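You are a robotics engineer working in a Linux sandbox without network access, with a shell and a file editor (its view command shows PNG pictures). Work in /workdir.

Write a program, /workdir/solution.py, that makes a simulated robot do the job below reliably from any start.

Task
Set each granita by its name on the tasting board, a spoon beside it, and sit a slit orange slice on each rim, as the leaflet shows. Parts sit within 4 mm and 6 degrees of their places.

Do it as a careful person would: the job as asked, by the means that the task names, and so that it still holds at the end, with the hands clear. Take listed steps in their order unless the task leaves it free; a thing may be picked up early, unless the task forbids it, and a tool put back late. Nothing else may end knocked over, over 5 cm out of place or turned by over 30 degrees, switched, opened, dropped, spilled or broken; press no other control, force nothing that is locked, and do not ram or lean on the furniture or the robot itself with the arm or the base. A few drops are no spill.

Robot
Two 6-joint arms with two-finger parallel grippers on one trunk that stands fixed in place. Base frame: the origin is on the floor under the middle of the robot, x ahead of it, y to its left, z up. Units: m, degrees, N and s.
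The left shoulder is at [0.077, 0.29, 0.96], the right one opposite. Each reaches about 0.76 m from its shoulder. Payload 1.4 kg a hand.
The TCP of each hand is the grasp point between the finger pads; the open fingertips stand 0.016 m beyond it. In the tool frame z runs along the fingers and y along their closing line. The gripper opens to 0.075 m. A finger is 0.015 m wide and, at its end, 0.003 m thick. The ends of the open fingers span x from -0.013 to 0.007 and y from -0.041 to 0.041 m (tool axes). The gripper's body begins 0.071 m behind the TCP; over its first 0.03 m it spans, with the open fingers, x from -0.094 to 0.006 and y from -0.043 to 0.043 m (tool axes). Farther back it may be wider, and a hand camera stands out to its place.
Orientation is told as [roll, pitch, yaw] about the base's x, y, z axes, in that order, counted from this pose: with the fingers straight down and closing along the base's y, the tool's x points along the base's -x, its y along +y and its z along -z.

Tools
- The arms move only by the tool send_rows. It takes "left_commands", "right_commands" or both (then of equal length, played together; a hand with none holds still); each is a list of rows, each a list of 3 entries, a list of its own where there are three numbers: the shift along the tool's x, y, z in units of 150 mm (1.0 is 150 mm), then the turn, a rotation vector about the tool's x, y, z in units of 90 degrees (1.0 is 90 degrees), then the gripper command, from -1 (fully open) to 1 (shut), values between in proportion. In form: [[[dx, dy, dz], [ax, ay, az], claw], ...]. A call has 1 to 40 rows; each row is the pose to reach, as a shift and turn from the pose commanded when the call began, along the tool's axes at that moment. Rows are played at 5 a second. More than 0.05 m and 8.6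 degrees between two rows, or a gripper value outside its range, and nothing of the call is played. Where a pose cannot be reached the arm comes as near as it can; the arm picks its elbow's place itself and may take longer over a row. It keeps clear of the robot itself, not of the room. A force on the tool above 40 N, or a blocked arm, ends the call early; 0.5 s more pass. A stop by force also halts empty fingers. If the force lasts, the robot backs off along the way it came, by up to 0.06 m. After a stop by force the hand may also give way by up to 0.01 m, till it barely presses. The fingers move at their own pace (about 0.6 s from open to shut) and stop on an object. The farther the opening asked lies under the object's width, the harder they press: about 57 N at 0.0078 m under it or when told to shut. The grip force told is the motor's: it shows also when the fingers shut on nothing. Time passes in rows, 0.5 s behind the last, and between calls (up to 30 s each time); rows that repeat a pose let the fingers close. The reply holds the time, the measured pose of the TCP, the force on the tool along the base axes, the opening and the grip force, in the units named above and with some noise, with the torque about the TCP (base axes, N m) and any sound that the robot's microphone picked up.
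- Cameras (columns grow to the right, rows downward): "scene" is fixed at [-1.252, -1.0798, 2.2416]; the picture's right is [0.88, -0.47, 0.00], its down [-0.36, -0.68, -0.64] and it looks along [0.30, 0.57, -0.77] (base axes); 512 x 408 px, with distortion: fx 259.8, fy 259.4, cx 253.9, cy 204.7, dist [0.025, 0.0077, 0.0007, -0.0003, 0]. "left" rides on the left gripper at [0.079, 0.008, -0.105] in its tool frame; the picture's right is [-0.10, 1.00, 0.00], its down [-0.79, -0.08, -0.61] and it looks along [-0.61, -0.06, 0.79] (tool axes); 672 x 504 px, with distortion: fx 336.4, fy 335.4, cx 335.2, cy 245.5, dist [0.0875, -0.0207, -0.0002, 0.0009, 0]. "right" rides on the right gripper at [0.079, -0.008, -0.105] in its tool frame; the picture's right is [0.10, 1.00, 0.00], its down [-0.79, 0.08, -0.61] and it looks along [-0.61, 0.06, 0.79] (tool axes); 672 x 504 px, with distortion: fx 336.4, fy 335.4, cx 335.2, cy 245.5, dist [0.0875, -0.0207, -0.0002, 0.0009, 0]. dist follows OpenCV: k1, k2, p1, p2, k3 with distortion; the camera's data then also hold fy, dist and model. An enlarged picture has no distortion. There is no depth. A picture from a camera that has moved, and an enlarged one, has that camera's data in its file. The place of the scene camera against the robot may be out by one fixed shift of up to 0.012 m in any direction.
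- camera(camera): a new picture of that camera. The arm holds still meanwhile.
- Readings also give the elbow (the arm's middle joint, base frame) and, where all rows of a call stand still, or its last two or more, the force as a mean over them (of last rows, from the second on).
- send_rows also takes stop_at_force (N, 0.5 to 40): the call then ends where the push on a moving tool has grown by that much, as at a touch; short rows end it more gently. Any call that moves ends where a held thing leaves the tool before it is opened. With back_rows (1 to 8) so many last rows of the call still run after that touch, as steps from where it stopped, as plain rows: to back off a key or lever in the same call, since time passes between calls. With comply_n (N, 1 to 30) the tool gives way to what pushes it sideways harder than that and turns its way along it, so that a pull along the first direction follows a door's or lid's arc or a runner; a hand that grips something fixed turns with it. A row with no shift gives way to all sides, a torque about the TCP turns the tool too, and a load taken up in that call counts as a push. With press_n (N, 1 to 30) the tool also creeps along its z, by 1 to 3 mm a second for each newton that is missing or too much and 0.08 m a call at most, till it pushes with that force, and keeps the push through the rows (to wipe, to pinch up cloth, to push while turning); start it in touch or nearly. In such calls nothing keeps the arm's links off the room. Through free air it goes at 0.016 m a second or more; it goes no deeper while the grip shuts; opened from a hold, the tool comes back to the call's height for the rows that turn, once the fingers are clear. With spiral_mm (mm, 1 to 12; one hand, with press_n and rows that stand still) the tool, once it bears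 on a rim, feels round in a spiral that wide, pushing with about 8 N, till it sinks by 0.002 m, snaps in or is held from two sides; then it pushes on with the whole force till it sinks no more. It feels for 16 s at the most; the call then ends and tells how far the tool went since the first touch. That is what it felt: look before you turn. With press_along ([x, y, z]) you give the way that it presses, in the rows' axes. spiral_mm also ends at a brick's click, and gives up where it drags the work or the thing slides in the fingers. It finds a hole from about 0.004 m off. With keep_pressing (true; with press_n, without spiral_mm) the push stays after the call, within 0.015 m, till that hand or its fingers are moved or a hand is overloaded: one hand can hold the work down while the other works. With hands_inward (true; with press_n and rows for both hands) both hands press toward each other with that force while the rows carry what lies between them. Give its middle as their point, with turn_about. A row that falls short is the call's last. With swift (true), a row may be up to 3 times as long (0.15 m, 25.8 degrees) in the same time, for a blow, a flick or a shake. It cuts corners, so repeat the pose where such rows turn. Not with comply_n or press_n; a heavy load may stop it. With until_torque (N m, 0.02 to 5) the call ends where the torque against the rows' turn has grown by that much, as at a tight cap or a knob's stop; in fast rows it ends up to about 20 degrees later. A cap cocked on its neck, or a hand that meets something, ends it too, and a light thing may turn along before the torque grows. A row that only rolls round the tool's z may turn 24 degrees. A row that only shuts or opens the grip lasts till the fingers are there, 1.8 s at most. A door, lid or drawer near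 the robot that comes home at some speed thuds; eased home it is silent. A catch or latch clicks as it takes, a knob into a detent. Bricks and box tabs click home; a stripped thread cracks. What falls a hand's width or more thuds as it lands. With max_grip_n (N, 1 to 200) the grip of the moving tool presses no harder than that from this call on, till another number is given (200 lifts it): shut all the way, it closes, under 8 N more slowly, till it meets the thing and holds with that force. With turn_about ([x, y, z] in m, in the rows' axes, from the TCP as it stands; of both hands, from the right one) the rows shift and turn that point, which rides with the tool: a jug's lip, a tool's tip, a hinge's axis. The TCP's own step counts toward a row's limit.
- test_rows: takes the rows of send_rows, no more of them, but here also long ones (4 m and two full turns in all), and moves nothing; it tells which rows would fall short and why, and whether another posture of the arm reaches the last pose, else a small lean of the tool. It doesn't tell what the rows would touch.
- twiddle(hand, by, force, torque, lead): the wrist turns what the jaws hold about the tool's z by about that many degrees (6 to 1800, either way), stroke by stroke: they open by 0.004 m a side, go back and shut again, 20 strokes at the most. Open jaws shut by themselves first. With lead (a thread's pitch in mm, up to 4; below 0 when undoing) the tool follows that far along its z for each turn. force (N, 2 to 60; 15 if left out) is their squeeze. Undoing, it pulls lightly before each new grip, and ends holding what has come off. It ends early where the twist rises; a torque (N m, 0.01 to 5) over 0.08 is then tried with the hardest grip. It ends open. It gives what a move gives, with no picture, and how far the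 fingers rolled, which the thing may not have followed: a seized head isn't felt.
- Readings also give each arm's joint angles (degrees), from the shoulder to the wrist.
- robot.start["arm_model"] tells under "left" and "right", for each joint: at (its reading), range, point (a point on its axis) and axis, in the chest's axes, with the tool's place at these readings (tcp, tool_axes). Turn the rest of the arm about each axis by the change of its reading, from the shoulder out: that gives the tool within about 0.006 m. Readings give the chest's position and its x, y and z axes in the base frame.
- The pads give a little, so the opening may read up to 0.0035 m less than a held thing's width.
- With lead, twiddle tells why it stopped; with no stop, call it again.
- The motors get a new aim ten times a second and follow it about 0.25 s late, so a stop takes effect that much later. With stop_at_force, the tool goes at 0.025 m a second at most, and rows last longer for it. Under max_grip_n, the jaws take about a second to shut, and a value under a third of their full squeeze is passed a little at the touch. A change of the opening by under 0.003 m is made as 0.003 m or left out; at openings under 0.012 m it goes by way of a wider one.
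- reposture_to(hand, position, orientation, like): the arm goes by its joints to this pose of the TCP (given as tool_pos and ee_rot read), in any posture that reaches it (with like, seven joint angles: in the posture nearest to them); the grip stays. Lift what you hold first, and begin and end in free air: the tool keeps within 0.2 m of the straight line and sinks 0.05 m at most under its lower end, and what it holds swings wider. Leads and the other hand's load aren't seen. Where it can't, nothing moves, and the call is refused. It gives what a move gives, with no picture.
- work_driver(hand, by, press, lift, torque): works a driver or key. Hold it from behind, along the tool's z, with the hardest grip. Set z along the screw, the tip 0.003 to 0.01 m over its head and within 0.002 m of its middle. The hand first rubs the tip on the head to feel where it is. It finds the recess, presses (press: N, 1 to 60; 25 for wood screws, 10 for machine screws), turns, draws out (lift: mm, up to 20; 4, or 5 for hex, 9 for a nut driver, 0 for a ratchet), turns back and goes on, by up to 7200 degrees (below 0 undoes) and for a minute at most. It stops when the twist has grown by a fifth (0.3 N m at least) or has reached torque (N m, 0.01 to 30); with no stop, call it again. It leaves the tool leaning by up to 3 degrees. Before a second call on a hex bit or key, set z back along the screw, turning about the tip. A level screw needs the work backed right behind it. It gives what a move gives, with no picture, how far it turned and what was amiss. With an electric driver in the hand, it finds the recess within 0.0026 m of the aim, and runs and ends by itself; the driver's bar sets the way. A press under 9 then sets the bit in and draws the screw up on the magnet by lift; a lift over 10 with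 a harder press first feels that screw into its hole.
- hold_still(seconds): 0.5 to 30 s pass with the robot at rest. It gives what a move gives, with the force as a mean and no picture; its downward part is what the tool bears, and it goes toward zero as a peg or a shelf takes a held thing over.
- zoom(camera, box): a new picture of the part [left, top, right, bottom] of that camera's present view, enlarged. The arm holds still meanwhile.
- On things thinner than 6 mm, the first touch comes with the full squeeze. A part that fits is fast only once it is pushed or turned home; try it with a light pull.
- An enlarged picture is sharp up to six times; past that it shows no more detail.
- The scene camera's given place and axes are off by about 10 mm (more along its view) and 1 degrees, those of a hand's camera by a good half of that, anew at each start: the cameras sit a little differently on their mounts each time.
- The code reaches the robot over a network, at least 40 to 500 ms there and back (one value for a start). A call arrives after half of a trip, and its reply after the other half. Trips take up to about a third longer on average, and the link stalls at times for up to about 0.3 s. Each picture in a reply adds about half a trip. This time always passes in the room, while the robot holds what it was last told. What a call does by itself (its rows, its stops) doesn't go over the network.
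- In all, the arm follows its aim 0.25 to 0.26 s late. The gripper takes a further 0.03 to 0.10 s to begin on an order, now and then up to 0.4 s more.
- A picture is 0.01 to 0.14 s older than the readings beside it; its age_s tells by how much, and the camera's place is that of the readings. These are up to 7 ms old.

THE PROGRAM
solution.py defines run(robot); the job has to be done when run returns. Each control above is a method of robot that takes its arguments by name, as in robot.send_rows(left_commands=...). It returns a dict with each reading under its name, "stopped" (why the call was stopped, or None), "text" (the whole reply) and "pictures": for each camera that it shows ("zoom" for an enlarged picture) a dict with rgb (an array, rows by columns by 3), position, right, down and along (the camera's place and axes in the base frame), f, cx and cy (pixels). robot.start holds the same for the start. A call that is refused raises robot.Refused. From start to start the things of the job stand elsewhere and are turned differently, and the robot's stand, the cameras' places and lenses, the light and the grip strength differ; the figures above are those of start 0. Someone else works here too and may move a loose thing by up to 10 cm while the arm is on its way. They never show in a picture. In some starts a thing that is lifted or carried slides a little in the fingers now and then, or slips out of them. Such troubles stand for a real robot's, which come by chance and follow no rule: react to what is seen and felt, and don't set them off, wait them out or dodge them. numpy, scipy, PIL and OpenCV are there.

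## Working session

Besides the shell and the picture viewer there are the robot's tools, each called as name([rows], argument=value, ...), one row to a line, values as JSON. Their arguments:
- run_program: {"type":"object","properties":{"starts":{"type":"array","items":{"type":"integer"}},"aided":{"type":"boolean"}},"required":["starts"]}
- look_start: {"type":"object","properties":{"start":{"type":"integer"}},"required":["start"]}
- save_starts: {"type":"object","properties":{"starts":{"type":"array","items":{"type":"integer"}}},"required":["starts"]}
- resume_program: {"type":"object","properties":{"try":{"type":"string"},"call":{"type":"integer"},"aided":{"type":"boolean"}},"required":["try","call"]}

Start 0 reads:
time: 0.0
left_tool_pos: [0.306, 0.1274, 1.0093]
left_ee_rot: [-1.7, -0.4, -0.7]
left_contact_force: [-0.4, 1.2, -0.6]
left_torque: [-0.01, 0.01, 0.01]
left_gripper_width: 0.075
left_finger_force: 0.0
left_joint angles: [30.2, 13.8, 0.0, 82.4, 82.6, 88.7, 29.5]
left_elbow: [0.1319, 0.2579, 1.2159]
right_tool_pos: [0.2604, -0.4621, 0.9641]
right_ee_rot: [0.0, 1.5, -0.7]
right_contact_force: [-0.6, 0.8, 0.1]
right_torque: [-0.03, 0.01, -0.01]
right_gripper_width: 0.075
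right_finger_force: 0.1
right_joint angles: [-33.2, 6.0, 0.0, 102.2, 73.1, 90.8, -32.5]
right_elbow: [0.1, -0.326, 1.223]
chest position: [-0.0, -0.0001, 0.96]
chest axes: [[1.0, 0.0004, 0.0], [-0.0004, 1.0, 0.0], [0.0, 0.0, 1.0]]
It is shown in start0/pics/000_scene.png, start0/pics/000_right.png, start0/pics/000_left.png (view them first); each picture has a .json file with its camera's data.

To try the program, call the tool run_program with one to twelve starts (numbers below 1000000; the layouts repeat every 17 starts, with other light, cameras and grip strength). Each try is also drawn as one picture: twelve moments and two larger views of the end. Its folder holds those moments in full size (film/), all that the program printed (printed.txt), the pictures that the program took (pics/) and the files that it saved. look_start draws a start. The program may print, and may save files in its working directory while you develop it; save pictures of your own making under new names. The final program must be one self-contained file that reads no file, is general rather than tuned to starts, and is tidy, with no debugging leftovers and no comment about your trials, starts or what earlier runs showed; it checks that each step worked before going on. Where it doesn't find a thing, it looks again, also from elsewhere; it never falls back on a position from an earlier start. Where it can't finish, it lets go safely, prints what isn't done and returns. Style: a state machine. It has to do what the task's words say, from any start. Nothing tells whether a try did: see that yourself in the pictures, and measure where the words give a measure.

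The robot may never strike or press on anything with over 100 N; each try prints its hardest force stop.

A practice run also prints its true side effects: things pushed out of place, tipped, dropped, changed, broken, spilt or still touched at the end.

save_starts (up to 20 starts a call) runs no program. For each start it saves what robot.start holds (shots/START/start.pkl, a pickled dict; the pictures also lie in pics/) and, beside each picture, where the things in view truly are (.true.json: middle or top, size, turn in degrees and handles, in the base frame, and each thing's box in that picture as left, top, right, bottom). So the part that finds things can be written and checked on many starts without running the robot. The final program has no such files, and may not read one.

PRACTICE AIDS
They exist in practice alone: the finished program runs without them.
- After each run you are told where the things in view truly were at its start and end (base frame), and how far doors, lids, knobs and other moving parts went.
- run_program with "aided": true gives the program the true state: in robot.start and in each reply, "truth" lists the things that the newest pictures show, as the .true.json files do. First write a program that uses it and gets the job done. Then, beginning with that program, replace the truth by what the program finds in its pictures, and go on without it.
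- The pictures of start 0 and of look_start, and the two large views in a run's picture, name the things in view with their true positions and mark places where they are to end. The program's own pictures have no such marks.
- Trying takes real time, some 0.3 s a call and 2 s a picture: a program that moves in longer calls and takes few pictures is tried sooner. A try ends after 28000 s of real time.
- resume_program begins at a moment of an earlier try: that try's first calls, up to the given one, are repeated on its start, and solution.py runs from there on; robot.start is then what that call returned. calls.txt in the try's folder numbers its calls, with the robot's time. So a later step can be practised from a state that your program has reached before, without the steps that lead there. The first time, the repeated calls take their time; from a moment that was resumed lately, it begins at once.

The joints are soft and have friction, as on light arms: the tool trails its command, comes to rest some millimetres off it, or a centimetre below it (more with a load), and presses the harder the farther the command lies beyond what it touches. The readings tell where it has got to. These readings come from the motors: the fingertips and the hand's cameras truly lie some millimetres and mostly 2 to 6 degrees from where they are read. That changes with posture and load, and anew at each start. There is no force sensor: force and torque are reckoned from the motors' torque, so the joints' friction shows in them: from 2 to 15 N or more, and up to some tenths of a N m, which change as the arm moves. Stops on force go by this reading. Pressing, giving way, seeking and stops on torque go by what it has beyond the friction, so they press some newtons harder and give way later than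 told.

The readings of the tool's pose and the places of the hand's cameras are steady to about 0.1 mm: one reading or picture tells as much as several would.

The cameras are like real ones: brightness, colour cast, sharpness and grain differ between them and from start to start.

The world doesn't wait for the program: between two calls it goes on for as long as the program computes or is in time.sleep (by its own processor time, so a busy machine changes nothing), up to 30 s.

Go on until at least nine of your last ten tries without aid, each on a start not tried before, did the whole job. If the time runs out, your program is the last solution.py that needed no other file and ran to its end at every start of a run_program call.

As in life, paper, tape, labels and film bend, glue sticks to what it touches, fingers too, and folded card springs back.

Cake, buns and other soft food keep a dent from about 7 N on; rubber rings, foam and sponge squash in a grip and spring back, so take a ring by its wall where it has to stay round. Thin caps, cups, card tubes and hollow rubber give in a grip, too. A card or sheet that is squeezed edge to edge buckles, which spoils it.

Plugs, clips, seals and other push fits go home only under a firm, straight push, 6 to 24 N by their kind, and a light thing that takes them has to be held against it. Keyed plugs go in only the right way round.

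```bash
cd /workdir; ls -laR . | head -50; cat start0/pics/*.json; nproc; free -g; python3 -c "import cv2, scipy, numpy; print(cv2.__version__, scipy.__version__, numpy.__version__)"; pip list 2>/dev/null
```

```text
.:
total 16
drwxr-xr-x  4 agent agent 4096 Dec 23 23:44 .
drwxr-xr-x 22 root  root  4096 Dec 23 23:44 ..
drwxr-xr-x  2 agent agent 4096 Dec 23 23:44 pics
drwxr-xr-x  3 agent agent 4096 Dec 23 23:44 start0

./pics:
total 8
drwxr-xr-x 2 agent agent 4096 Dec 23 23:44 .
drwxr-xr-x 4 agent agent 4096 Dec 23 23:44 ..

./start0:
total 12
drwxr-xr-x 3 agent agent 4096 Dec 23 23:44 .
drwxr-xr-x 4 agent agent 4096 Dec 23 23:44 ..
drwxr-xr-x 2 agent agent 4096 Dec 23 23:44 pics

./start0/pics:
total 1100
drwxr-xr-x 2 agent agent   4096 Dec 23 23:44 .
drwxr-xr-x 3 agent agent   4096 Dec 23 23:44 ..
-rw-r--r-- 1 agent agent    276 Jan  1  1970 000_left.json
-rw-r--r-- 1 agent agent 407192 Jan  1  1970 000_left.png
-rw-r--r-- 1 agent agent    277 Jan  1  1970 000_right.json
-rw-r--r-- 1 agent agent 395880 Jan  1  1970 000_right.png
-rw-r--r-- 1 agent agent    276 Jan  1  1970 000_scene.json
-rw-r--r-- 1 agent agent 298247 Jan  1  1970 000_scene.png
{"position": [0.2262, 0.14, 1.1134], "right": [0.1091, 0.9936, -0.0297], "down": [0.7826, -0.0674, 0.6188], "along": [0.6129, -0.0908, -0.785], "f": 336.4, "cx": 335.2, "cy": 245.5, "fy": 335.4, "dist": [0.0875, -0.0207, -0.0002, 0.0009, 0], "model": "radial", "age_s": 0.025}{"position": [0.1842, -0.4693, 1.0713], "right": [-0.0864, 0.9962, 0.003], "down": [0.8044, 0.0679, 0.5902], "along": [0.5878, 0.0534, -0.8073], "f": 336.4, "cx": 335.2, "cy": 245.5, "fy": 335.4, "dist": [0.0875, -0.0207, -0.0002, 0.0009, 0], "model": "radial", "age_s": 0.041}{"position": [-1.252, -1.0798, 2.2416], "right": [0.8837, -0.4681, 0.0], "down":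 [-0.3591, -0.6779, -0.6415], "along": [0.3003, 0.5669, -0.7671], "f": 259.8, "cx": 253.9, "cy": 204.7, "fy": 259.4, "dist": [0.025, 0.0077, 0.0007, -0.0003, 0], "model": "radial", "age_s": 0.026}2
               total        used        free      shared  buff/cache   available
Mem:               3           0           3           0           0           3
Swap:              0           0           0
4.12.0 1.16.1 2.3.5
```

View /workdir/start0/pics/000_scene.png

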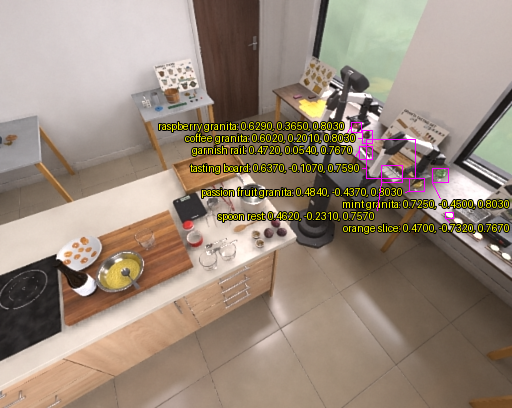

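View /workdir/start0/pics/000_right.png

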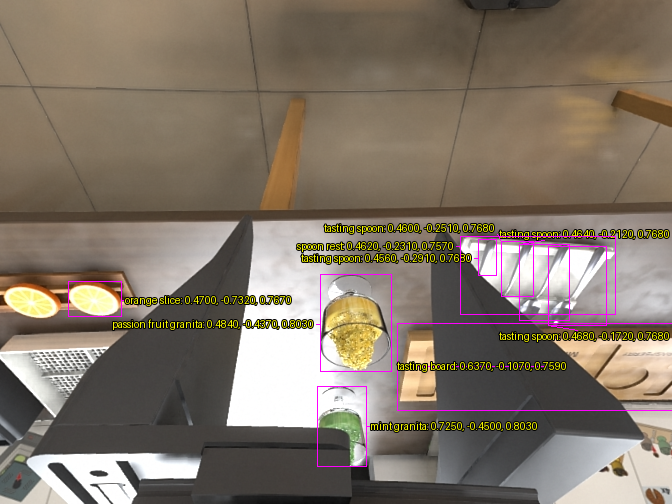

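View /workdir/start0/pics/000_left.png

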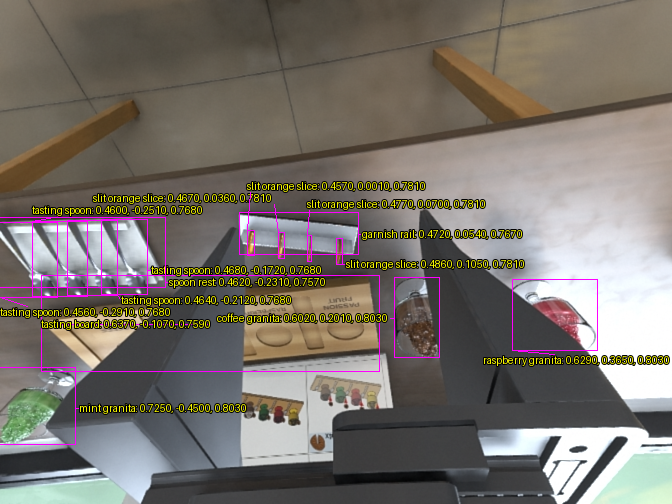

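save_starts(starts=[0,1,2,3,4,5,6,7,8,9,10,11,12,13,14,15,16])

```text
shots/0: start.pkl, pics/000_scene.true.json, pics/000_right.true.json, pics/000_left.true.json
shots/1: start.pkl, pics/000_scene.true.json, pics/000_right.true.json, pics/000_left.true.json
shots/2: start.pkl, pics/000_scene.true.json, pics/000_right.true.json, pics/000_left.true.json
shots/3: start.pkl, pics/000_scene.true.json, pics/000_right.true.json, pics/000_left.true.json
shots/4: start.pkl, pics/000_scene.true.json, pics/000_right.true.json, pics/000_left.true.json
shots/5: start.pkl, pics/000_scene.true.json, pics/000_right.true.json, pics/000_left.true.json
shots/6: start.pkl, pics/000_scene.true.json, pics/000_right.true.json, pics/000_left.true.json
shots/7: start.pkl, pics/000_scene.true.json, pics/000_right.true.json, pics/000_left.true.json
shots/8: start.pkl, pics/000_scene.true.json, pics/000_right.true.json, pics/000_left.true.json
shots/9: start.pkl, pics/000_scene.true.json, pics/000_right.true.json, pics/000_left.true.json
shots/10: start.pkl, pics/000_scene.true.json, pics/000_right.true.json, pics/000_left.true.json
shots/11: start.pkl, pics/000_scene.true.json, pics/000_right.true.json, pics/000_left.true.json
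shots/12: start.pkl, pics/000_scene.true.json, pics/000_right.true.json, pics/000_left.true.json
shots/13: start.pkl, pics/000_scene.true.json, pics/000_right.true.json, pics/000_left.true.json
shots/14: start.pkl, pics/000_scene.true.json, pics/000_right.true.json, pics/000_left.true.json
shots/15: start.pkl, pics/000_scene.true.json, pics/000_right.true.json, pics/000_left.true.json
shots/16: start.pkl, pics/000_scene.true.json, pics/000_right.true.json, pics/000_left.true.json
```

look_start(start=1)

```text
time: 0.0
left_tool_pos: [0.2787, 0.4289, 0.9638]
left_ee_rot: [0.5, 2.1, 0.8]
left_contact_force: [0.1, 0.1, 0.4]
left_torque: [0.01, 0.05, -0.02]
left_gripper_width: 0.0751
left_finger_force: 0.0
left_joint angles: [-25.5, 6.1, 0.0, 102.2, 73.3, 91.4, -24.7]
left_elbow: [0.104, 0.3208, 1.222]
right_tool_pos: [0.3388, -0.2007, 0.9668]
right_ee_rot: [1.2, -0.3, 0.7]
right_contact_force: [0.0, 0.1, -0.4]
right_torque: [0.01, 0.02, 0.01]
right_gripper_width: 0.0751
right_finger_force: 0.2
right_joint angles: [16.7, 13.8, 0.0, 92.0, 73.6, 89.0, 16.0]
right_elbow: [0.14, -0.2758, 1.216]
chest position: [0.0, 0.0001, 0.96]
chest axes: [[1.0, -0.0002, 0.0], [0.0002, 1.0, 0.0], [0.0, 0.0, 1.0]]
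pictures: runs/002_start1/pics/000_scene.png, runs/002_start1/pics/000_right.png, runs/002_start1/pics/000_left.png
```

```bash
cd /workdir; ls -R shots/0 runs; for f in shots/0/pics/*.true.json; do echo $f; cat $f; echo; done; python3 -c "
import pickle
d=pickle.load(open('shots/0/start.pkl','rb'))
for k,v in d.items():
    if k=='pictures':
        for c,p in v.items():
            print(c,{a:(b if a!='rgb' else b.shape) for a,b in p.items()})
    else: print(k,':',v)
"
```

```text
runs:
002_start1

runs/002_start1:
pics

runs/002_start1/pics:
000_left.json
000_left.png
000_right.json
000_right.png
000_scene.json
000_scene.png

shots/0:
pics
start.pkl

shots/0/pics:
000_left.json
000_left.png
000_left.true.json
000_right.json
000_right.png
000_right.true.json
000_scene.json
000_scene.png
000_scene.true.json
shots/0/pics/000_left.true.json
{"time_s": 0.0, "things": [{"name": "tasting board", "centre": [0.637, -0.107, 0.759], "size": [0.49, 0.15, 0.018], "yaw": -90.0, "tilt": 0, "foot_top_z": [0.75, 0.768], "box": [41, 275, 379, 371]}, {"name": "tasting spoon", "centre": [0.468, -0.172, 0.768], "size": [0.118, 0.025, 0.01], "yaw": 174.0, "tilt": 2, "foot_top_z": [0.761, 0.775], "box": [101, 219, 147, 294]}, {"name": "passion fruit granita", "centre": [0.484, -0.437, 0.803], "size": [0.076, 0.076, 0.107], "yaw": -123.0, "tilt": 0, "foot_top_z": [0.75, 0.857]}, {"name": "slit orange slice", "centre": [0.486, 0.105, 0.781], "size": [0.032, 0.032, 0.003], "yaw": 74.0, "tilt": 90, "foot_top_z": [0.765, 0.797], "box": [336, 238, 342, 264]}, {"name": "tasting spoon", "centre": [0.464, -0.212, 0.768], "size": [0.118, 0.025, 0.01], "yaw": 174.0, "tilt": 2, "foot_top_z": [0.761, 0.775], "box": [67, 220, 117, 295]}, {"name": "raspberry granita", "centre": [0.629, 0.365, 0.803], "size":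 [0.076, 0.076, 0.107], "yaw": 86.0, "tilt": 0, "foot_top_z": [0.75, 0.857], "box": [512, 279, 597, 350]}, {"name": "slit orange slice", "centre": [0.477, 0.07, 0.781], "size": [0.032, 0.032, 0.003], "yaw": 74.0, "tilt": 90, "foot_top_z": [0.765, 0.797], "box": [307, 235, 311, 261]}, {"name": "tasting spoon", "centre": [0.46, -0.251, 0.768], "size": [0.118, 0.025, 0.01], "yaw": 174.0, "tilt": 2, "foot_top_z": [0.761, 0.775], "box": [32, 221, 87, 296]}, {"name": "mint granita", "centre": [0.725, -0.45, 0.803], "size": [0.076, 0.076, 0.107], "yaw": -148.0, "tilt": 0, "foot_top_z": [0.75, 0.857], "box": [-9, 367, 75, 444]}, {"name": "slit orange slice", "centre": [0.467, 0.036, 0.781], "size": [0.032, 0.032, 0.003], "yaw": 74.0, "tilt": 90, "foot_top_z": [0.765, 0.797], "box": [278, 232, 284, 258]}, {"name": "tasting spoon", "centre": [0.456, -0.291, 0.768], "size": [0.118, 0.025, 0.01], "yaw": 174.0, "tilt": 2, "foot_top_z": [0.761, 0.775], "box": [-3, 222, 57, 297]}, {"name": "coffee granita", "centre": [0.602, 0.201, 0.803], "size": [0.076, 0.076, 0.107], "yaw": -167.0, "tilt": 0, "foot_top_z": [0.75, 0.857], "box": [394, 277, 439, 357]}, {"name": "slit orange slice", "centre": [0.457, 0.001, 0.781], "size": [0.032, 0.032, 0.003], "yaw": 74.0, "tilt": 90, "foot_top_z": [0.765, 0.797], "box": [247, 230, 254, 255]}, {"name": "garnish rail", "centre": [0.472, 0.054, 0.767], "size": [0.15, 0.044, 0.034], "yaw": -106.0, "tilt": 0, "foot_top_z": [0.75, 0.784], "box": [239, 212, 358, 254]}, {"name": "spoon rest", "centre": [0.462, -0.231, 0.757], "size": [0.17, 0.104, 0.014], "yaw": -96.0, "tilt": 0, "foot_top_z": [0.75, 0.764], "box": [-12, 217, 165, 287]}, {"name": "orange slice", "centre": [0.47, -0.732, 0.767], "size": [0.05, 0.05, 0.006], "yaw": -90.0, "tilt": 0, "foot_top_z":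 [0.764, 0.77]}]}
shots/0/pics/000_right.true.json
{"time_s": 0.0, "things": [{"name": "tasting board", "centre": [0.637, -0.107, 0.759], "size": [0.49, 0.15, 0.018], "yaw": -90.0, "tilt": 0, "foot_top_z": [0.75, 0.768], "box": [397, 323, 694, 410]}, {"name": "tasting spoon", "centre": [0.468, -0.172, 0.768], "size": [0.118, 0.025, 0.01], "yaw": 174.0, "tilt": 2, "foot_top_z": [0.761, 0.775], "box": [548, 246, 606, 325]}, {"name": "passion fruit granita", "centre": [0.484, -0.437, 0.803], "size": [0.076, 0.076, 0.107], "yaw": -123.0, "tilt": 0, "foot_top_z": [0.75, 0.857], "box": [320, 274, 391, 371]}, {"name": "slit orange slice", "centre": [0.486, 0.105, 0.781], "size": [0.032, 0.032, 0.003], "yaw": 74.0, "tilt": 90, "foot_top_z": [0.765, 0.797]}, {"name": "tasting spoon", "centre": [0.464, -0.212, 0.768], "size": [0.118, 0.025, 0.01], "yaw": 174.0, "tilt": 2, "foot_top_z": [0.761, 0.775], "box": [519, 244, 569, 320]}, {"name": "raspberry granita", "centre": [0.629, 0.365, 0.803], "size": [0.076, 0.076, 0.107], "yaw": 86.0, "tilt": 0, "foot_top_z": [0.75, 0.857]}, {"name": "slit orange slice", "centre": [0.477, 0.07, 0.781], "size": [0.032, 0.032, 0.003], "yaw": 74.0, "tilt": 90, "foot_top_z": [0.765, 0.797]}, {"name": "tasting spoon", "centre": [0.46, -0.251, 0.768], "size": [0.118, 0.025, 0.01], "yaw": 174.0, "tilt": 2, "foot_top_z": [0.761, 0.775], "box": [501, 241, 533, 296]}, {"name": "mint granita", "centre": [0.725, -0.45, 0.803], "size": [0.076, 0.076, 0.107], "yaw": -148.0, "tilt": 0, "foot_top_z": [0.75, 0.857], "box": [317, 386, 366, 466]}, {"name": "slit orange slice", "centre": [0.467, 0.036, 0.781], "size": [0.032, 0.032, 0.003], "yaw": 74.0, "tilt": 90, "foot_top_z": [0.765, 0.797]}, {"name": "tasting spoon", "centre": [0.456, -0.291, 0.768], "size": [0.118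, 0.025, 0.01], "yaw": 174.0, "tilt": 2, "foot_top_z": [0.761, 0.775], "box": [478, 239, 496, 275]}, {"name": "coffee granita", "centre": [0.602, 0.201, 0.803], "size": [0.076, 0.076, 0.107], "yaw": -167.0, "tilt": 0, "foot_top_z": [0.75, 0.857]}, {"name": "slit orange slice", "centre": [0.457, 0.001, 0.781], "size": [0.032, 0.032, 0.003], "yaw": 74.0, "tilt": 90, "foot_top_z": [0.765, 0.797]}, {"name": "garnish rail", "centre": [0.472, 0.054, 0.767], "size": [0.15, 0.044, 0.034], "yaw": -106.0, "tilt": 0, "foot_top_z": [0.75, 0.784]}, {"name": "spoon rest", "centre": [0.462, -0.231, 0.757], "size": [0.17, 0.104, 0.014], "yaw": -96.0, "tilt": 0, "foot_top_z": [0.75, 0.764], "box": [460, 236, 615, 314]}, {"name": "orange slice", "centre": [0.47, -0.732, 0.767], "size": [0.05, 0.05, 0.006], "yaw": -90.0, "tilt": 0, "foot_top_z": [0.764, 0.77], "box": [68, 281, 121, 316]}]}
shots/0/pics/000_scene.true.json
{"time_s": 0.0, "things": [{"name": "tasting board", "centre": [0.637, -0.107, 0.759], "size": [0.49, 0.15, 0.018], "yaw": -90.0, "tilt": 0, "foot_top_z": [0.75, 0.768], "box": [366, 139, 415, 178]}, {"name": "tasting spoon", "centre": [0.468, -0.172, 0.768], "size": [0.118, 0.025, 0.01], "yaw": 174.0, "tilt": 2, "foot_top_z": [0.761, 0.775]}, {"name": "passion fruit granita", "centre": [0.484, -0.437, 0.803], "size": [0.076, 0.076, 0.107], "yaw": -123.0, "tilt": 0, "foot_top_z": [0.75, 0.857], "box": [409, 178, 424, 191]}, {"name": "slit orange slice", "centre": [0.486, 0.105, 0.781], "size": [0.032, 0.032, 0.003], "yaw": 74.0, "tilt": 90, "foot_top_z": [0.765, 0.797]}, {"name": "tasting spoon", "centre": [0.464, -0.212, 0.768], "size": [0.118, 0.025, 0.01], "yaw": 174.0, "tilt": 2, "foot_top_z": [0.761, 0.775]}, {"name": "raspberry granita", "centre": [0.629, 0.365, 0.803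], "size": [0.076, 0.076, 0.107], "yaw": 86.0, "tilt": 0, "foot_top_z": [0.75, 0.857], "box": [351, 122, 361, 132]}, {"name": "slit orange slice", "centre": [0.477, 0.07, 0.781], "size": [0.032, 0.032, 0.003], "yaw": 74.0, "tilt": 90, "foot_top_z": [0.765, 0.797]}, {"name": "tasting spoon", "centre": [0.46, -0.251, 0.768], "size": [0.118, 0.025, 0.01], "yaw": 174.0, "tilt": 2, "foot_top_z": [0.761, 0.775]}, {"name": "mint granita", "centre": [0.725, -0.45, 0.803], "size": [0.076, 0.076, 0.107], "yaw": -148.0, "tilt": 0, "foot_top_z": [0.75, 0.857], "box": [432, 168, 448, 182]}, {"name": "slit orange slice", "centre": [0.467, 0.036, 0.781], "size": [0.032, 0.032, 0.003], "yaw": 74.0, "tilt": 90, "foot_top_z": [0.765, 0.797]}, {"name": "tasting spoon", "centre": [0.456, -0.291, 0.768], "size": [0.118, 0.025, 0.01], "yaw": 174.0, "tilt": 2, "foot_top_z": [0.761, 0.775]}, {"name": "coffee granita", "centre": [0.602, 0.201, 0.803], "size": [0.076, 0.076, 0.107], "yaw": -167.0, "tilt": 0, "foot_top_z": [0.75, 0.857], "box": [362, 130, 372, 143]}, {"name": "slit orange slice", "centre": [0.457, 0.001, 0.781], "size": [0.032, 0.032, 0.003], "yaw": 74.0, "tilt": 90, "foot_top_z": [0.765, 0.797]}, {"name": "garnish rail", "centre": [0.472, 0.054, 0.767], "size": [0.15, 0.044, 0.034], "yaw": -106.0, "tilt": 0, "foot_top_z": [0.75, 0.784], "box": [359, 146, 372, 159]}, {"name": "spoon rest", "centre": [0.462, -0.231, 0.757], "size": [0.17, 0.104, 0.014], "yaw": -96.0, "tilt": 0, "foot_top_z": [0.75, 0.764], "box": [381, 165, 402, 182]}, {"name": "orange slice", "centre": [0.47, -0.732, 0.767], "size": [0.05, 0.05, 0.006], "yaw": -90.0, "tilt": 0, "foot_top_z": [0.764, 0.77], "box": [445, 212, 453, 218]}]}
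stopped : None
text : time: 0.0
left_tool_pos: [0.306, 0.1274, 1.0093]
left_ee_rot: [-1.7, -0.4, -0.7]
left_contact_force: [-0.4, 1.2, -0.6]
left_torque: [-0.01, 0.01, 0.01]
left_gripper_width: 0.075
left_finger_force: 0.0
left_joint angles: [30.2, 13.8, 0.0, 82.4, 82.6, 88.7, 29.5]
left_elbow: [0.1319, 0.2579, 1.2159]
right_tool_pos: [0.2604, -0.4621, 0.9641]
right_ee_rot: [0.0, 1.5, -0.7]
right_contact_force: [-0.6, 0.8, 0.1]
right_torque: [-0.03, 0.01, -0.01]
right_gripper_width: 0.075
right_finger_force: 0.1
right_joint angles: [-33.2, 6.0, 0.0, 102.2, 73.1, 90.8, -32.5]
right_elbow: [0.1, -0.326, 1.223]
chest position: [-0.0, -0.0001, 0.96]
chest axes: [[1.0, 0.0004, 0.0], [-0.0004, 1.0, 0.0], [0.0, 0.0, 1.0]]
time : 0.0
left_tool_pos : [0.306, 0.1274, 1.0093]
left_ee_rot : [-1.7, -0.4, -0.7]
left_contact_force : [-0.4, 1.2, -0.6]
left_torque : [-0.01, 0.01, 0.01]
left_gripper_width : 0.075
left_finger_force : 0.0
left_joint angles : [30.2, 13.8, 0.0, 82.4, 82.6, 88.7, 29.5]
left_elbow : [0.1319, 0.2579, 1.2159]
right_tool_pos : [0.2604, -0.4621, 0.9641]
right_ee_rot : [0.0, 1.5, -0.7]
right_contact_force : [-0.6, 0.8, 0.1]
right_torque : [-0.03, 0.01, -0.01]
right_gripper_width : 0.075
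right_finger_force : 0.1
right_joint angles : [-33.2, 6.0, 0.0, 102.2, 73.1, 90.8, -32.5]
right_elbow : [0.1, -0.326, 1.223]
chest position : [-0.0, -0.0001, 0.96]
chest axes : [[1.0, 0.0004, 0.0], [-0.0004, 1.0, 0.0], [0.0, 0.0, 1.0]]
scene {'position': array([-1.252 , -1.0798,  2.2416]), 'right': array([ 0.8837, -0.4681,  0.    ]), 'down': array([-0.3591, -0.6779, -0.6415]), 'along': array([ 0.3003,  0.5669, -0.7671]), 'f': 259.8, 'cx': 253.9, 'cy': 204.7, 'fy': 259.4, 'dist': array([ 0.025 ,  0.0077,  0.0007, -0.0003,  0.    ]), 'model': 'radial', 'age_s': 0.026, 'rgb': (408, 512, 3)}
right {'position': array([ 0.1842, -0.4693,  1.0713]), 'right': array([-0.0864,  0.9962,  0.003 ]), 'down': array([0.8044, 0.0679, 0.5902]), 'along': array([ 0.5878,  0.0534, -0.8073]), 'f': 336.4, 'cx': 335.2, 'cy': 245.5, 'fy': 335.4, 'dist': array([ 0.0875, -0.0207, -0.0002,  0.0009,  0.    ]), 'model': 'radial', 'age_s': 0.041, 'rgb': (504, 672, 3)}
left {'position': array([0.2262, 0.14  , 1.1134]), 'right': array([ 0.1091,  0.9936, -0.0297]), 'down': array([ 0.7826, -0.0674,  0.6188]), 'along': array([ 0.6129, -0.0908, -0.785 ]), 'f': 336.4, 'cx': 335.2, 'cy': 245.5, 'fy': 335.4, 'dist': array([ 0.0875, -0.0207, -0.0002,  0.0009,  0.    ]), 'model': 'radial', 'age_s': 0.025, 'rgb': (504, 672, 3)}
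arm_model : {'left': {'at': [30.18, 13.78, 0.0, 82.4, 82.62, 88.69, 29.46], 'range': [[-148.0, 173.0], [-88.0, 118.0], [0.0, 0.0], [2.0, 175.0], [-88.0, 88.0], [2.0, 178.0], [-118.0, 118.0]], 'point': [[0.06, 0.3, -0.0409], [0.0773, 0.2899, 0.0], [0.0773, 0.2899, 0.0], [0.1317, 0.2583, 0.2564], [0.3478, 0.1326, 0.2897], [0.3833, 0.112, 0.2165], [0.3494, 0.1308, 0.1804]], 'axis': [[0.0, 0.0, -1.0], [0.5027, 0.8645, 0.0], [0.0, 0.0, 0.0], [0.5027, 0.8645, 0.0], [0.5027, 0.8645, 0.0], [0.8643, -0.5026, 0.0209], [-0.0066, 0.0303, 0.9995]], 'slides': [False, False, False, False, False, False, False], 'tcp': [0.3062, 0.1274, 0.0491], 'tool_axes': [[-0.9999, 0.0127, -0.0069], [0.0129, 0.9995, -0.0302], [0.0066, -0.0303, -0.9995]]}, 'right': {'at': [-33.24, 5.98, 0.0, 102.18, 73.13, 90.79, -32.52], 'range': [[-148.0, 173.0], [-88.0, 118.0], [0.0, 0.0], [2.0, 175.0], [-88.0, 88.0], [2.0, 178.0], [-118.0, 118.0]], 'point': [[0.06, -0.3, -0.0409], [0.0767, -0.3109, 0.0], [0.0767, -0.3109, 0.0], [0.0998, -0.326, 0.2626], [0.3101, -0.4639, 0.2432], [0.3417, -0.4846, 0.1683], [0.3078, -0.463, 0.1339]], 'axis': [[0.0, 0.0, 1.0], [0.5482, 0.8364, 0.0], [0.0, 0.0, 0.0], [0.5482, 0.8364, 0.0], [0.5482, 0.8364, 0.0], [-0.8362, 0.548, 0.0226], [-0.0265, 0.0008, -0.9997]], 'slides': [False, False, False, False, False, False, False], 'tcp': [0.2603, -0.4623, 0.0041], 'tool_axes': [[-0.9996, 0.0124, 0.0265], [0.0124, 0.9999, 0.0005], [-0.0265, 0.0008, -0.9997]]}}
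```

View /workdir/runs/002_start1/pics/000_right.png

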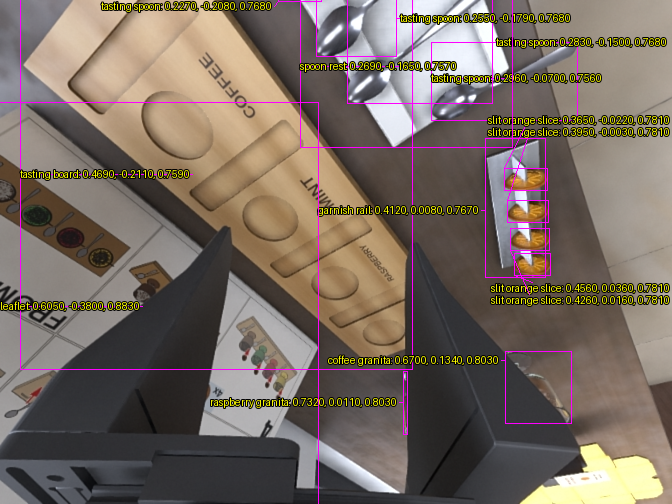

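View /workdir/runs/002_start1/pics/000_scene.png

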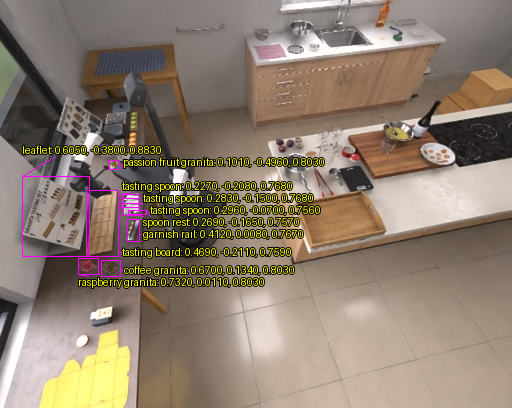

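```bash
cd /workdir; cat > lay.py <<'E'
import json,pickle,glob
for s in range(17):
    T={}
    for f in glob.glob(f'shots/{s}/pics/*.true.json'):
        for t in json.load(open(f))['things']:
            T[(t['name'],tuple(t['centre']))]=t
    d=pickle.load(open(f'shots/{s}/start.pkl','rb'))
    print('==',s,d['left_tool_pos'],d['left_ee_rot'],d['right_tool_pos'],d['right_ee_rot'],d['chest position'],d['pictures']['scene']['position'])
    for k in sorted(T):
        t=T[k]; print('  ',t['name'][:14].ljust(14),t['centre'],t['size'] if s in(0,) or 'gran' in t['name'] and 'mint' in t['name'] or 'board' in t['name'] else '',t['yaw'],t['tilt'], [x for x in t if x not in('name','centre','size','yaw','tilt','foot_top_z','box')] or '')
E
python3 lay.py | head -110
```

```text
== 0 [0.306, 0.1274, 1.0093] [-1.7, -0.4, -0.7] [0.2604, -0.4621, 0.9641] [0.0, 1.5, -0.7] [-0.0, -0.0001, 0.96] [-1.252  -1.0798  2.2416]
   coffee granita [0.602, 0.201, 0.803] [0.076, 0.076, 0.107] -167.0 0 
   garnish rail   [0.472, 0.054, 0.767] [0.15, 0.044, 0.034] -106.0 0 
   mint granita   [0.725, -0.45, 0.803] [0.076, 0.076, 0.107] -148.0 0 
   orange slice   [0.47, -0.732, 0.767] [0.05, 0.05, 0.006] -90.0 0 
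   passion fruit  [0.484, -0.437, 0.803] [0.076, 0.076, 0.107] -123.0 0 
   raspberry gran [0.629, 0.365, 0.803] [0.076, 0.076, 0.107] 86.0 0 
   slit orange sl [0.457, 0.001, 0.781] [0.032, 0.032, 0.003] 74.0 90 
   slit orange sl [0.467, 0.036, 0.781] [0.032, 0.032, 0.003] 74.0 90 
   slit orange sl [0.477, 0.07, 0.781] [0.032, 0.032, 0.003] 74.0 90 
   slit orange sl [0.486, 0.105, 0.781] [0.032, 0.032, 0.003] 74.0 90 
   spoon rest     [0.462, -0.231, 0.757] [0.17, 0.104, 0.014] -96.0 0 
   tasting board  [0.637, -0.107, 0.759] [0.49, 0.15, 0.018] -90.0 0 
   tasting spoon  [0.456, -0.291, 0.768] [0.118, 0.025, 0.01] 174.0 2 
   tasting spoon  [0.46, -0.251, 0.768] [0.118, 0.025, 0.01] 174.0 2 
   tasting spoon  [0.464, -0.212, 0.768] [0.118, 0.025, 0.01] 174.0 2 
   tasting spoon  [0.468, -0.172, 0.768] [0.118, 0.025, 0.01] 174.0 2 
== 1 [0.2787, 0.4289, 0.9638] [0.5, 2.1, 0.8] [0.3388, -0.2007, 0.9668] [1.2, -0.3, 0.7] [0.0, 0.0001, 0.96] [0.6977 1.1415 2.2867]
   coffee granita [0.67, 0.134, 0.803]  120.0 0 
   garnish rail   [0.412, 0.008, 0.767]  -148.0 0 
   leaflet        [0.605, -0.38, 0.883]  -136.0 0 
   passion fruit  [0.101, -0.496, 0.803]  172.0 0 
   raspberry gran [0.732, 0.011, 0.803]  74.0 0 
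   slit orange sl [0.365, -0.022, 0.781]  32.0 90 
   slit orange sl [0.395, -0.003, 0.781]  32.0 90 
   slit orange sl [0.426, 0.016, 0.781]  32.0 90 
   slit orange sl [0.456, 0.036, 0.781]  32.0 90 
   spoon rest     [0.269, -0.165, 0.757]  -134.0 0 
   tasting board  [0.469, -0.211, 0.759] [0.49, 0.15, 0.018] -134.0 0 
   tasting spoon  [0.227, -0.208, 0.768]  136.0 2 
   tasting spoon  [0.255, -0.179, 0.768]  136.0 2 
   tasting spoon  [0.283, -0.15, 0.768]  136.0 2 
   tasting spoon  [0.296, -0.07, 0.756]  121.0 9 
== 2 [0.3463, 0.192, 0.9669] [-0.7, -0.8, -0.5] [0.2788, -0.4421, 1.0193] [0.4, 0.0, -0.6] [0.0, -0.0001, 0.96] [-0.3718 -1.4132  2.0874]
   coffee granita [0.515, 0.349, 0.803]  162.0 0 
   garnish rail   [0.508, 0.106, 0.767]  -93.0 0 
   mint granita   [0.672, -0.492, 0.803] [0.076, 0.076, 0.107] -120.0 0 
   orange slice   [0.47, -0.733, 0.767]  -90.0 0 
   passion fruit  [0.441, -0.434, 0.803]  -144.0 0 
   raspberry gran [0.708, 0.282, 0.803]  -126.0 0 
   slit orange sl [0.505, 0.05, 0.781]  87.0 90 
   slit orange sl [0.507, 0.086, 0.781]  87.0 90 
   slit orange sl [0.508, 0.122, 0.781]  87.0 90 
   slit orange sl [0.51, 0.158, 0.781]  87.0 90 
   spoon rest     [0.464, -0.223, 0.757]  -91.0 0 
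   tasting board  [0.629, -0.065, 0.759] [0.49, 0.15, 0.018] -89.0 0 
   tasting spoon  [0.436, -0.143, 0.76]  -150.0 9 
   tasting spoon  [0.463, -0.283, 0.768]  179.0 2 
   tasting spoon  [0.464, -0.243, 0.768]  179.0 2 
   tasting spoon  [0.465, -0.203, 0.768]  179.0 2 
== 3 [0.3075, 0.123, 1.0028] [-1.5, -0.1, -0.9] [0.2468, -0.4802, 0.969] [-0.3, 1.0, -0.9] [-0.0, -0.0, 0.9599] [-4.0000e-04 -1.1203e+00  2.2910e+00]
   coffee granita [0.53, 0.223, 0.803]  63.0 0 
   garnish rail   [0.483, -0.016, 0.767]  -94.0 0 
   mint granita   [0.712, -0.479, 0.803] [0.076, 0.076, 0.107] -134.0 0 
   passion fruit  [0.485, -0.463, 0.803]  -99.0 0 
   raspberry gran [0.656, 0.213, 0.803]  -109.0 0 
   slit orange sl [0.48, -0.072, 0.781]  86.0 90 
   slit orange sl [0.482, -0.036, 0.781]  86.0 90 
   slit orange sl [0.486, 0.036, 0.781]  86.0 90 
   spoon rest     [0.518, -0.204, 0.757]  -80.0 0 
   tasting board  [0.688, -0.113, 0.759] [0.49, 0.15, 0.018] -87.0 0 
   tasting spoon  [0.509, -0.145, 0.768]  -170.0 2 
   tasting spoon  [0.515, -0.185, 0.768]  -170.0 2 
   tasting spoon  [0.522, -0.224, 0.768]  -170.0 2 
   tasting spoon  [0.559, -0.388, 0.754]  -93.0 2 
== 4 [0.3089, 0.1257, 0.9961] [-1.5, -0.3, -0.4] [0.2535, -0.4707, 0.9641] [-0.3, 1.5, -0.8] [-0.0, 0.0001, 0.9599] [-1.1902 -1.7869  2.0673]
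   coffee granita [0.475, 0.252, 0.803]  73.0 0 
   garnish rail   [0.467, 0.022, 0.767]  -95.0 0 
   mint granita   [0.69, -0.437, 0.803] [0.076, 0.076, 0.107] 147.0 0 
   orange slice   [0.47, -0.797, 0.767]  -50.0 0 
   orange slice   [0.47, -0.732, 0.767]  -90.0 0 
   passion fruit  [0.47, -0.471, 0.803]  -171.0 0 
   raspberry gran [0.615, 0.251, 0.803]  -95.0 0 
   slit orange sl [0.462, -0.033, 0.781]  85.0 90 
   slit orange sl [0.469, 0.039, 0.781]  85.0 90 
   slit orange sl [0.472, 0.075, 0.781]  85.0 90 
   spoon rest     [0.466, -0.214, 0.757]  -101.0 0 
   tasting board  [0.64, -0.105, 0.759] [0.49, 0.15, 0.018] -90.0 0 
   tasting spoon  [0.455, -0.273, 0.768]  169.0 2 
   tasting spoon  [0.462, -0.234, 0.768]  169.0 2 
   tasting spoon  [0.469, -0.195, 0.768]  169.0 2 
   tasting spoon  [0.477, -0.155, 0.768]  169.0 2 
== 5 [0.2712, 0.0572, 0.9674] [-0.3, -1.3, -0.4] [0.3193, -0.2332, 0.9666] [0.7, -0.6, 0.3] [0.0001, 0.0001, 0.9601] [-1.2766  0.9434  2.1408]
   coffee granita [0.6, 0.226, 0.803]  -147.0 0 
   garnish rail   [0.485, -0.037, 0.767]  -74.0 0 
   mint granita   [0.57, -0.481, 0.803] [0.076, 0.076, 0.107] 166.0 0 
   passion fruit  [0.455, -0.469, 0.803]  -58.0 0 
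   raspberry gran [0.741, 0.226, 0.803]  -13.0 0 
   slit orange sl [0.47, 0.013, 0.781]  106.0 90 
   slit orange sl [0.48, -0.022, 0.781]  106.0 90 
   slit orange sl [0.49, -0.056, 0.781]  106.0 90 
   spoon rest     [0.464, -0.27, 0.757]  -80.0 0 
   tasting board  [0.643, -0.163, 0.759] [0.49, 0.15, 0.018] -89.0 0 
   tasting spoon  [0.454, -0.211, 0.768]  -170.0 2 
   tasting spoon  [0.461, -0.251, 0.768]  -170.0 2 
   tasting spoon  [0.468, -0.29, 0.768]  -170.0 2 
   tasting spoon  [0.477, -0.348, 0.76]  162.0 14 
== 6 [0.3194, 0.107, 0.9676] [-0.7, -1.0, -0.5] [0.2629, -0.4635, 0.9629] [0.6, 0.6, -0.8] [-0.0, 0.0001, 0.9601] [-0.4237  1.7316  2.0683]
   coffee granita [0.472, 0.264, 0.803]  19.0 0 
   garnish rail   [0.502, 0.03, 0.767]  -111.0 0 
   mint granita   [0.575, -0.405, 0.803] [0.076, 0.076, 0.107] -87.0 0 
   orange slice   [0.47, -0.733, 0.767]  -90.0 0 
   passion fruit  [0.456, -0.367, 0.803]  -124.0 0 
   raspberry gran [0.686, 0.345, 0.803]  79.0 0 
   slit orange sl [0.482, -0.021, 0.781]  69.0 90 
   slit orange sl [0.495, 0.012, 0.781]  69.0 90 
   slit orange sl [0.507, 0.046, 0.781]  69.0 90 
   slit orange sl [0.52, 0.079, 0.781]  69.0 90 
   spoon rest     [0.466, -0.161, 0.757]  -94.0 0 
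   tasting board  [0.643, -0.071, 0.759] [0.49, 0.15, 0.018] -89.0 0 Traceback (most recent call last):
  File "/workdir/lay.py", line 10, in <module>
    t=T[k]; print('  ',t['name'][:14].ljust(14),t['centre'],t['size'] if s in(0,) or 'gran' in t['name'] and 'mint' in t['name'] or 'board' in t['name'] else '',t['yaw'],t['tilt'], [x for x in t if x not in('name','centre','size','yaw','tilt','foot_top_z','box')] or '')
            ~~~~~^^^^^^^^^^^^^^^^^^^^^^^^^^^^^^^^^^^^^^^^^^^^^^^^^^^^^^^^^^^^^^^^^^^^^^^^^^^^^^^^^^^^^^^^^^^^^^^^^^^^^^^^^^^^^^^^^^^^^^^^^^^^^^^^^^^^^^^^^^^^^^^^^^^^^^^^^^^^^^^^^^^^^^^^^^^^^^^^^^^^^^^^^^^^^^^^^^^^^^^^^^^^^^^^^^^^^^^^^^^^^^^^^^^^^^^^^^^^^^^^^^^^^^^^^^^^^
BrokenPipeError: [Errno 32] Broken pipe
```

```bash
cd /workdir; cat > lay2.py <<'E'
import json,pickle,glob,cv2,numpy as np
tiles=[]
for s in range(17):
    T={}
    for f in glob.glob(f'shots/{s}/pics/*.true.json'):
        for t in json.load(open(f))['things']:
            T[(t['name'],tuple(t['centre']))]=t
    d=pickle.load(open(f'shots/{s}/start.pkl','rb'))
    im=np.full((300,400,3),255,np.uint8); S=260
    P=lambda x,y:(int(200-y*S),int(270-x*S))
    for sy in(.3,-.3):
        cv2.circle(im,P(.06,sy),4,(0,0,0),-1); cv2.circle(im,P(.06,sy),int(.6*S),(220,220,220),1)
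    for t in T.values():
        c=t['centre'];a=np.radians(t['yaw']);L,W=t['size'][:2]
        n=t['name']
        col={'coffee':(20,60,110),'mint g':(0,180,0),'passio':(0,200,230),'raspbe':(60,0,220),'slit o':(0,120,255)}.get(n[:6],(90,90,90))
        if 'granita' in n: cv2.circle(im,P(*c[:2]),int(.038*S),col,-1);continue
        if 'slit' in n: L,W=.003,.032
        u=np.array([np.cos(a),np.sin(a)]);v=np.array([-u[1],u[0]])
        pts=np.array([P(*(np.array(c[:2])+i*u*L/2+j*v*W/2)) for i,j in((1,1),(1,-1),(-1,-1),(-1,1))])
        if 'spoon'==n[-5:] and abs(c[2]-.768)>.002: col=(255,0,0); print(s,t)
        if 'slit' in n and abs(c[2]-.781)>.002: print(s,t)
        if 'leaflet' in n and s<3: print(s,t)
        cv2.polylines(im,[pts],True,col,1)
    for h in('left','right'): cv2.drawMarker(im,P(*d[h+'_tool_pos'][:2]),(255,0,255),0,8)
    cv2.putText(im,str(s),(5,20),0,.7,(0,0,0),2); cv2.rectangle(im,(0,0),(399,299),(0,0,0))
    tiles.append(im)
tiles+= [tiles[0]*0+255]*3
cv2.imwrite('lay.png',np.vstack([np.hstack(tiles[i*4:i*4+4]) for i in range(5)]))
E
python3 lay2.py
```

```text
1 {'name': 'tasting spoon', 'centre': [0.296, -0.07, 0.756], 'size': [0.118, 0.025, 0.01], 'yaw': 121.0, 'tilt': 9, 'foot_top_z': [0.742, 0.77]}
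1 {'name': 'leaflet', 'centre': [0.605, -0.38, 0.883], 'size': [0.42, 0.193, 0.265], 'yaw': -136.0, 'tilt': 0, 'foot_top_z': [0.75, 1.015], 'box': [-22, 404, -17, 415]}
2 {'name': 'tasting spoon', 'centre': [0.436, -0.143, 0.76], 'size': [0.118, 0.025, 0.01], 'yaw': -150.0, 'tilt': 9, 'foot_top_z': [0.746, 0.775], 'box': [-19, 213, 69, 259]}
3 {'name': 'tasting spoon', 'centre': [0.559, -0.388, 0.754], 'size': [0.118, 0.025, 0.01], 'yaw': -93.0, 'tilt': 2, 'foot_top_z': [0.748, 0.761], 'box': [-19, 285, 33, 298]}
5 {'name': 'tasting spoon', 'centre': [0.477, -0.348, 0.76], 'size': [0.118, 0.025, 0.01], 'yaw': 162.0, 'tilt': 14, 'foot_top_z': [0.745, 0.775], 'box': [17, 267, 62, 326]}
6 {'name': 'tasting spoon', 'centre': [0.426, -0.229, 0.762], 'size': [0.118, 0.025, 0.01], 'yaw': -172.0, 'tilt': 2, 'foot_top_z': [0.755, 0.769], 'box': [-19, 192, 65, 276]}
7 {'name': 'tasting spoon', 'centre': [0.487, -0.043, 0.754], 'size': [0.118, 0.025, 0.01], 'yaw': 174.0, 'tilt': 2, 'foot_top_z': [0.748, 0.761], 'box': [172, 234, 184, 260]}
9 {'name': 'tasting spoon', 'centre': [0.437, -0.11, 0.763], 'size': [0.118, 0.025, 0.01], 'yaw': 30.0, 'tilt': 11, 'foot_top_z': [0.747, 0.779], 'box': [138, 242, 207, 280]}
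10 {'name': 'tasting spoon', 'centre': [0.507, -0.056, 0.758], 'size': [0.118, 0.025, 0.01], 'yaw': 128.0, 'tilt': 5, 'foot_top_z': [0.748, 0.768], 'box': [123, 211, 182, 270]}
11 {'name': 'tasting spoon', 'centre': [0.504, -0.12, 0.759], 'size': [0.118, 0.025, 0.01], 'yaw': -14.0, 'tilt': 7, 'foot_top_z': [0.747, 0.772], 'box': [35, 231, 74, 312]}
12 {'name': 'tasting spoon', 'centre': [0.471, -0.323, 0.754], 'size': [0.118, 0.025, 0.01], 'yaw': 5.0, 'tilt': 2, 'foot_top_z': [0.748, 0.761], 'box': [-19, 250, 18, 278]}
```

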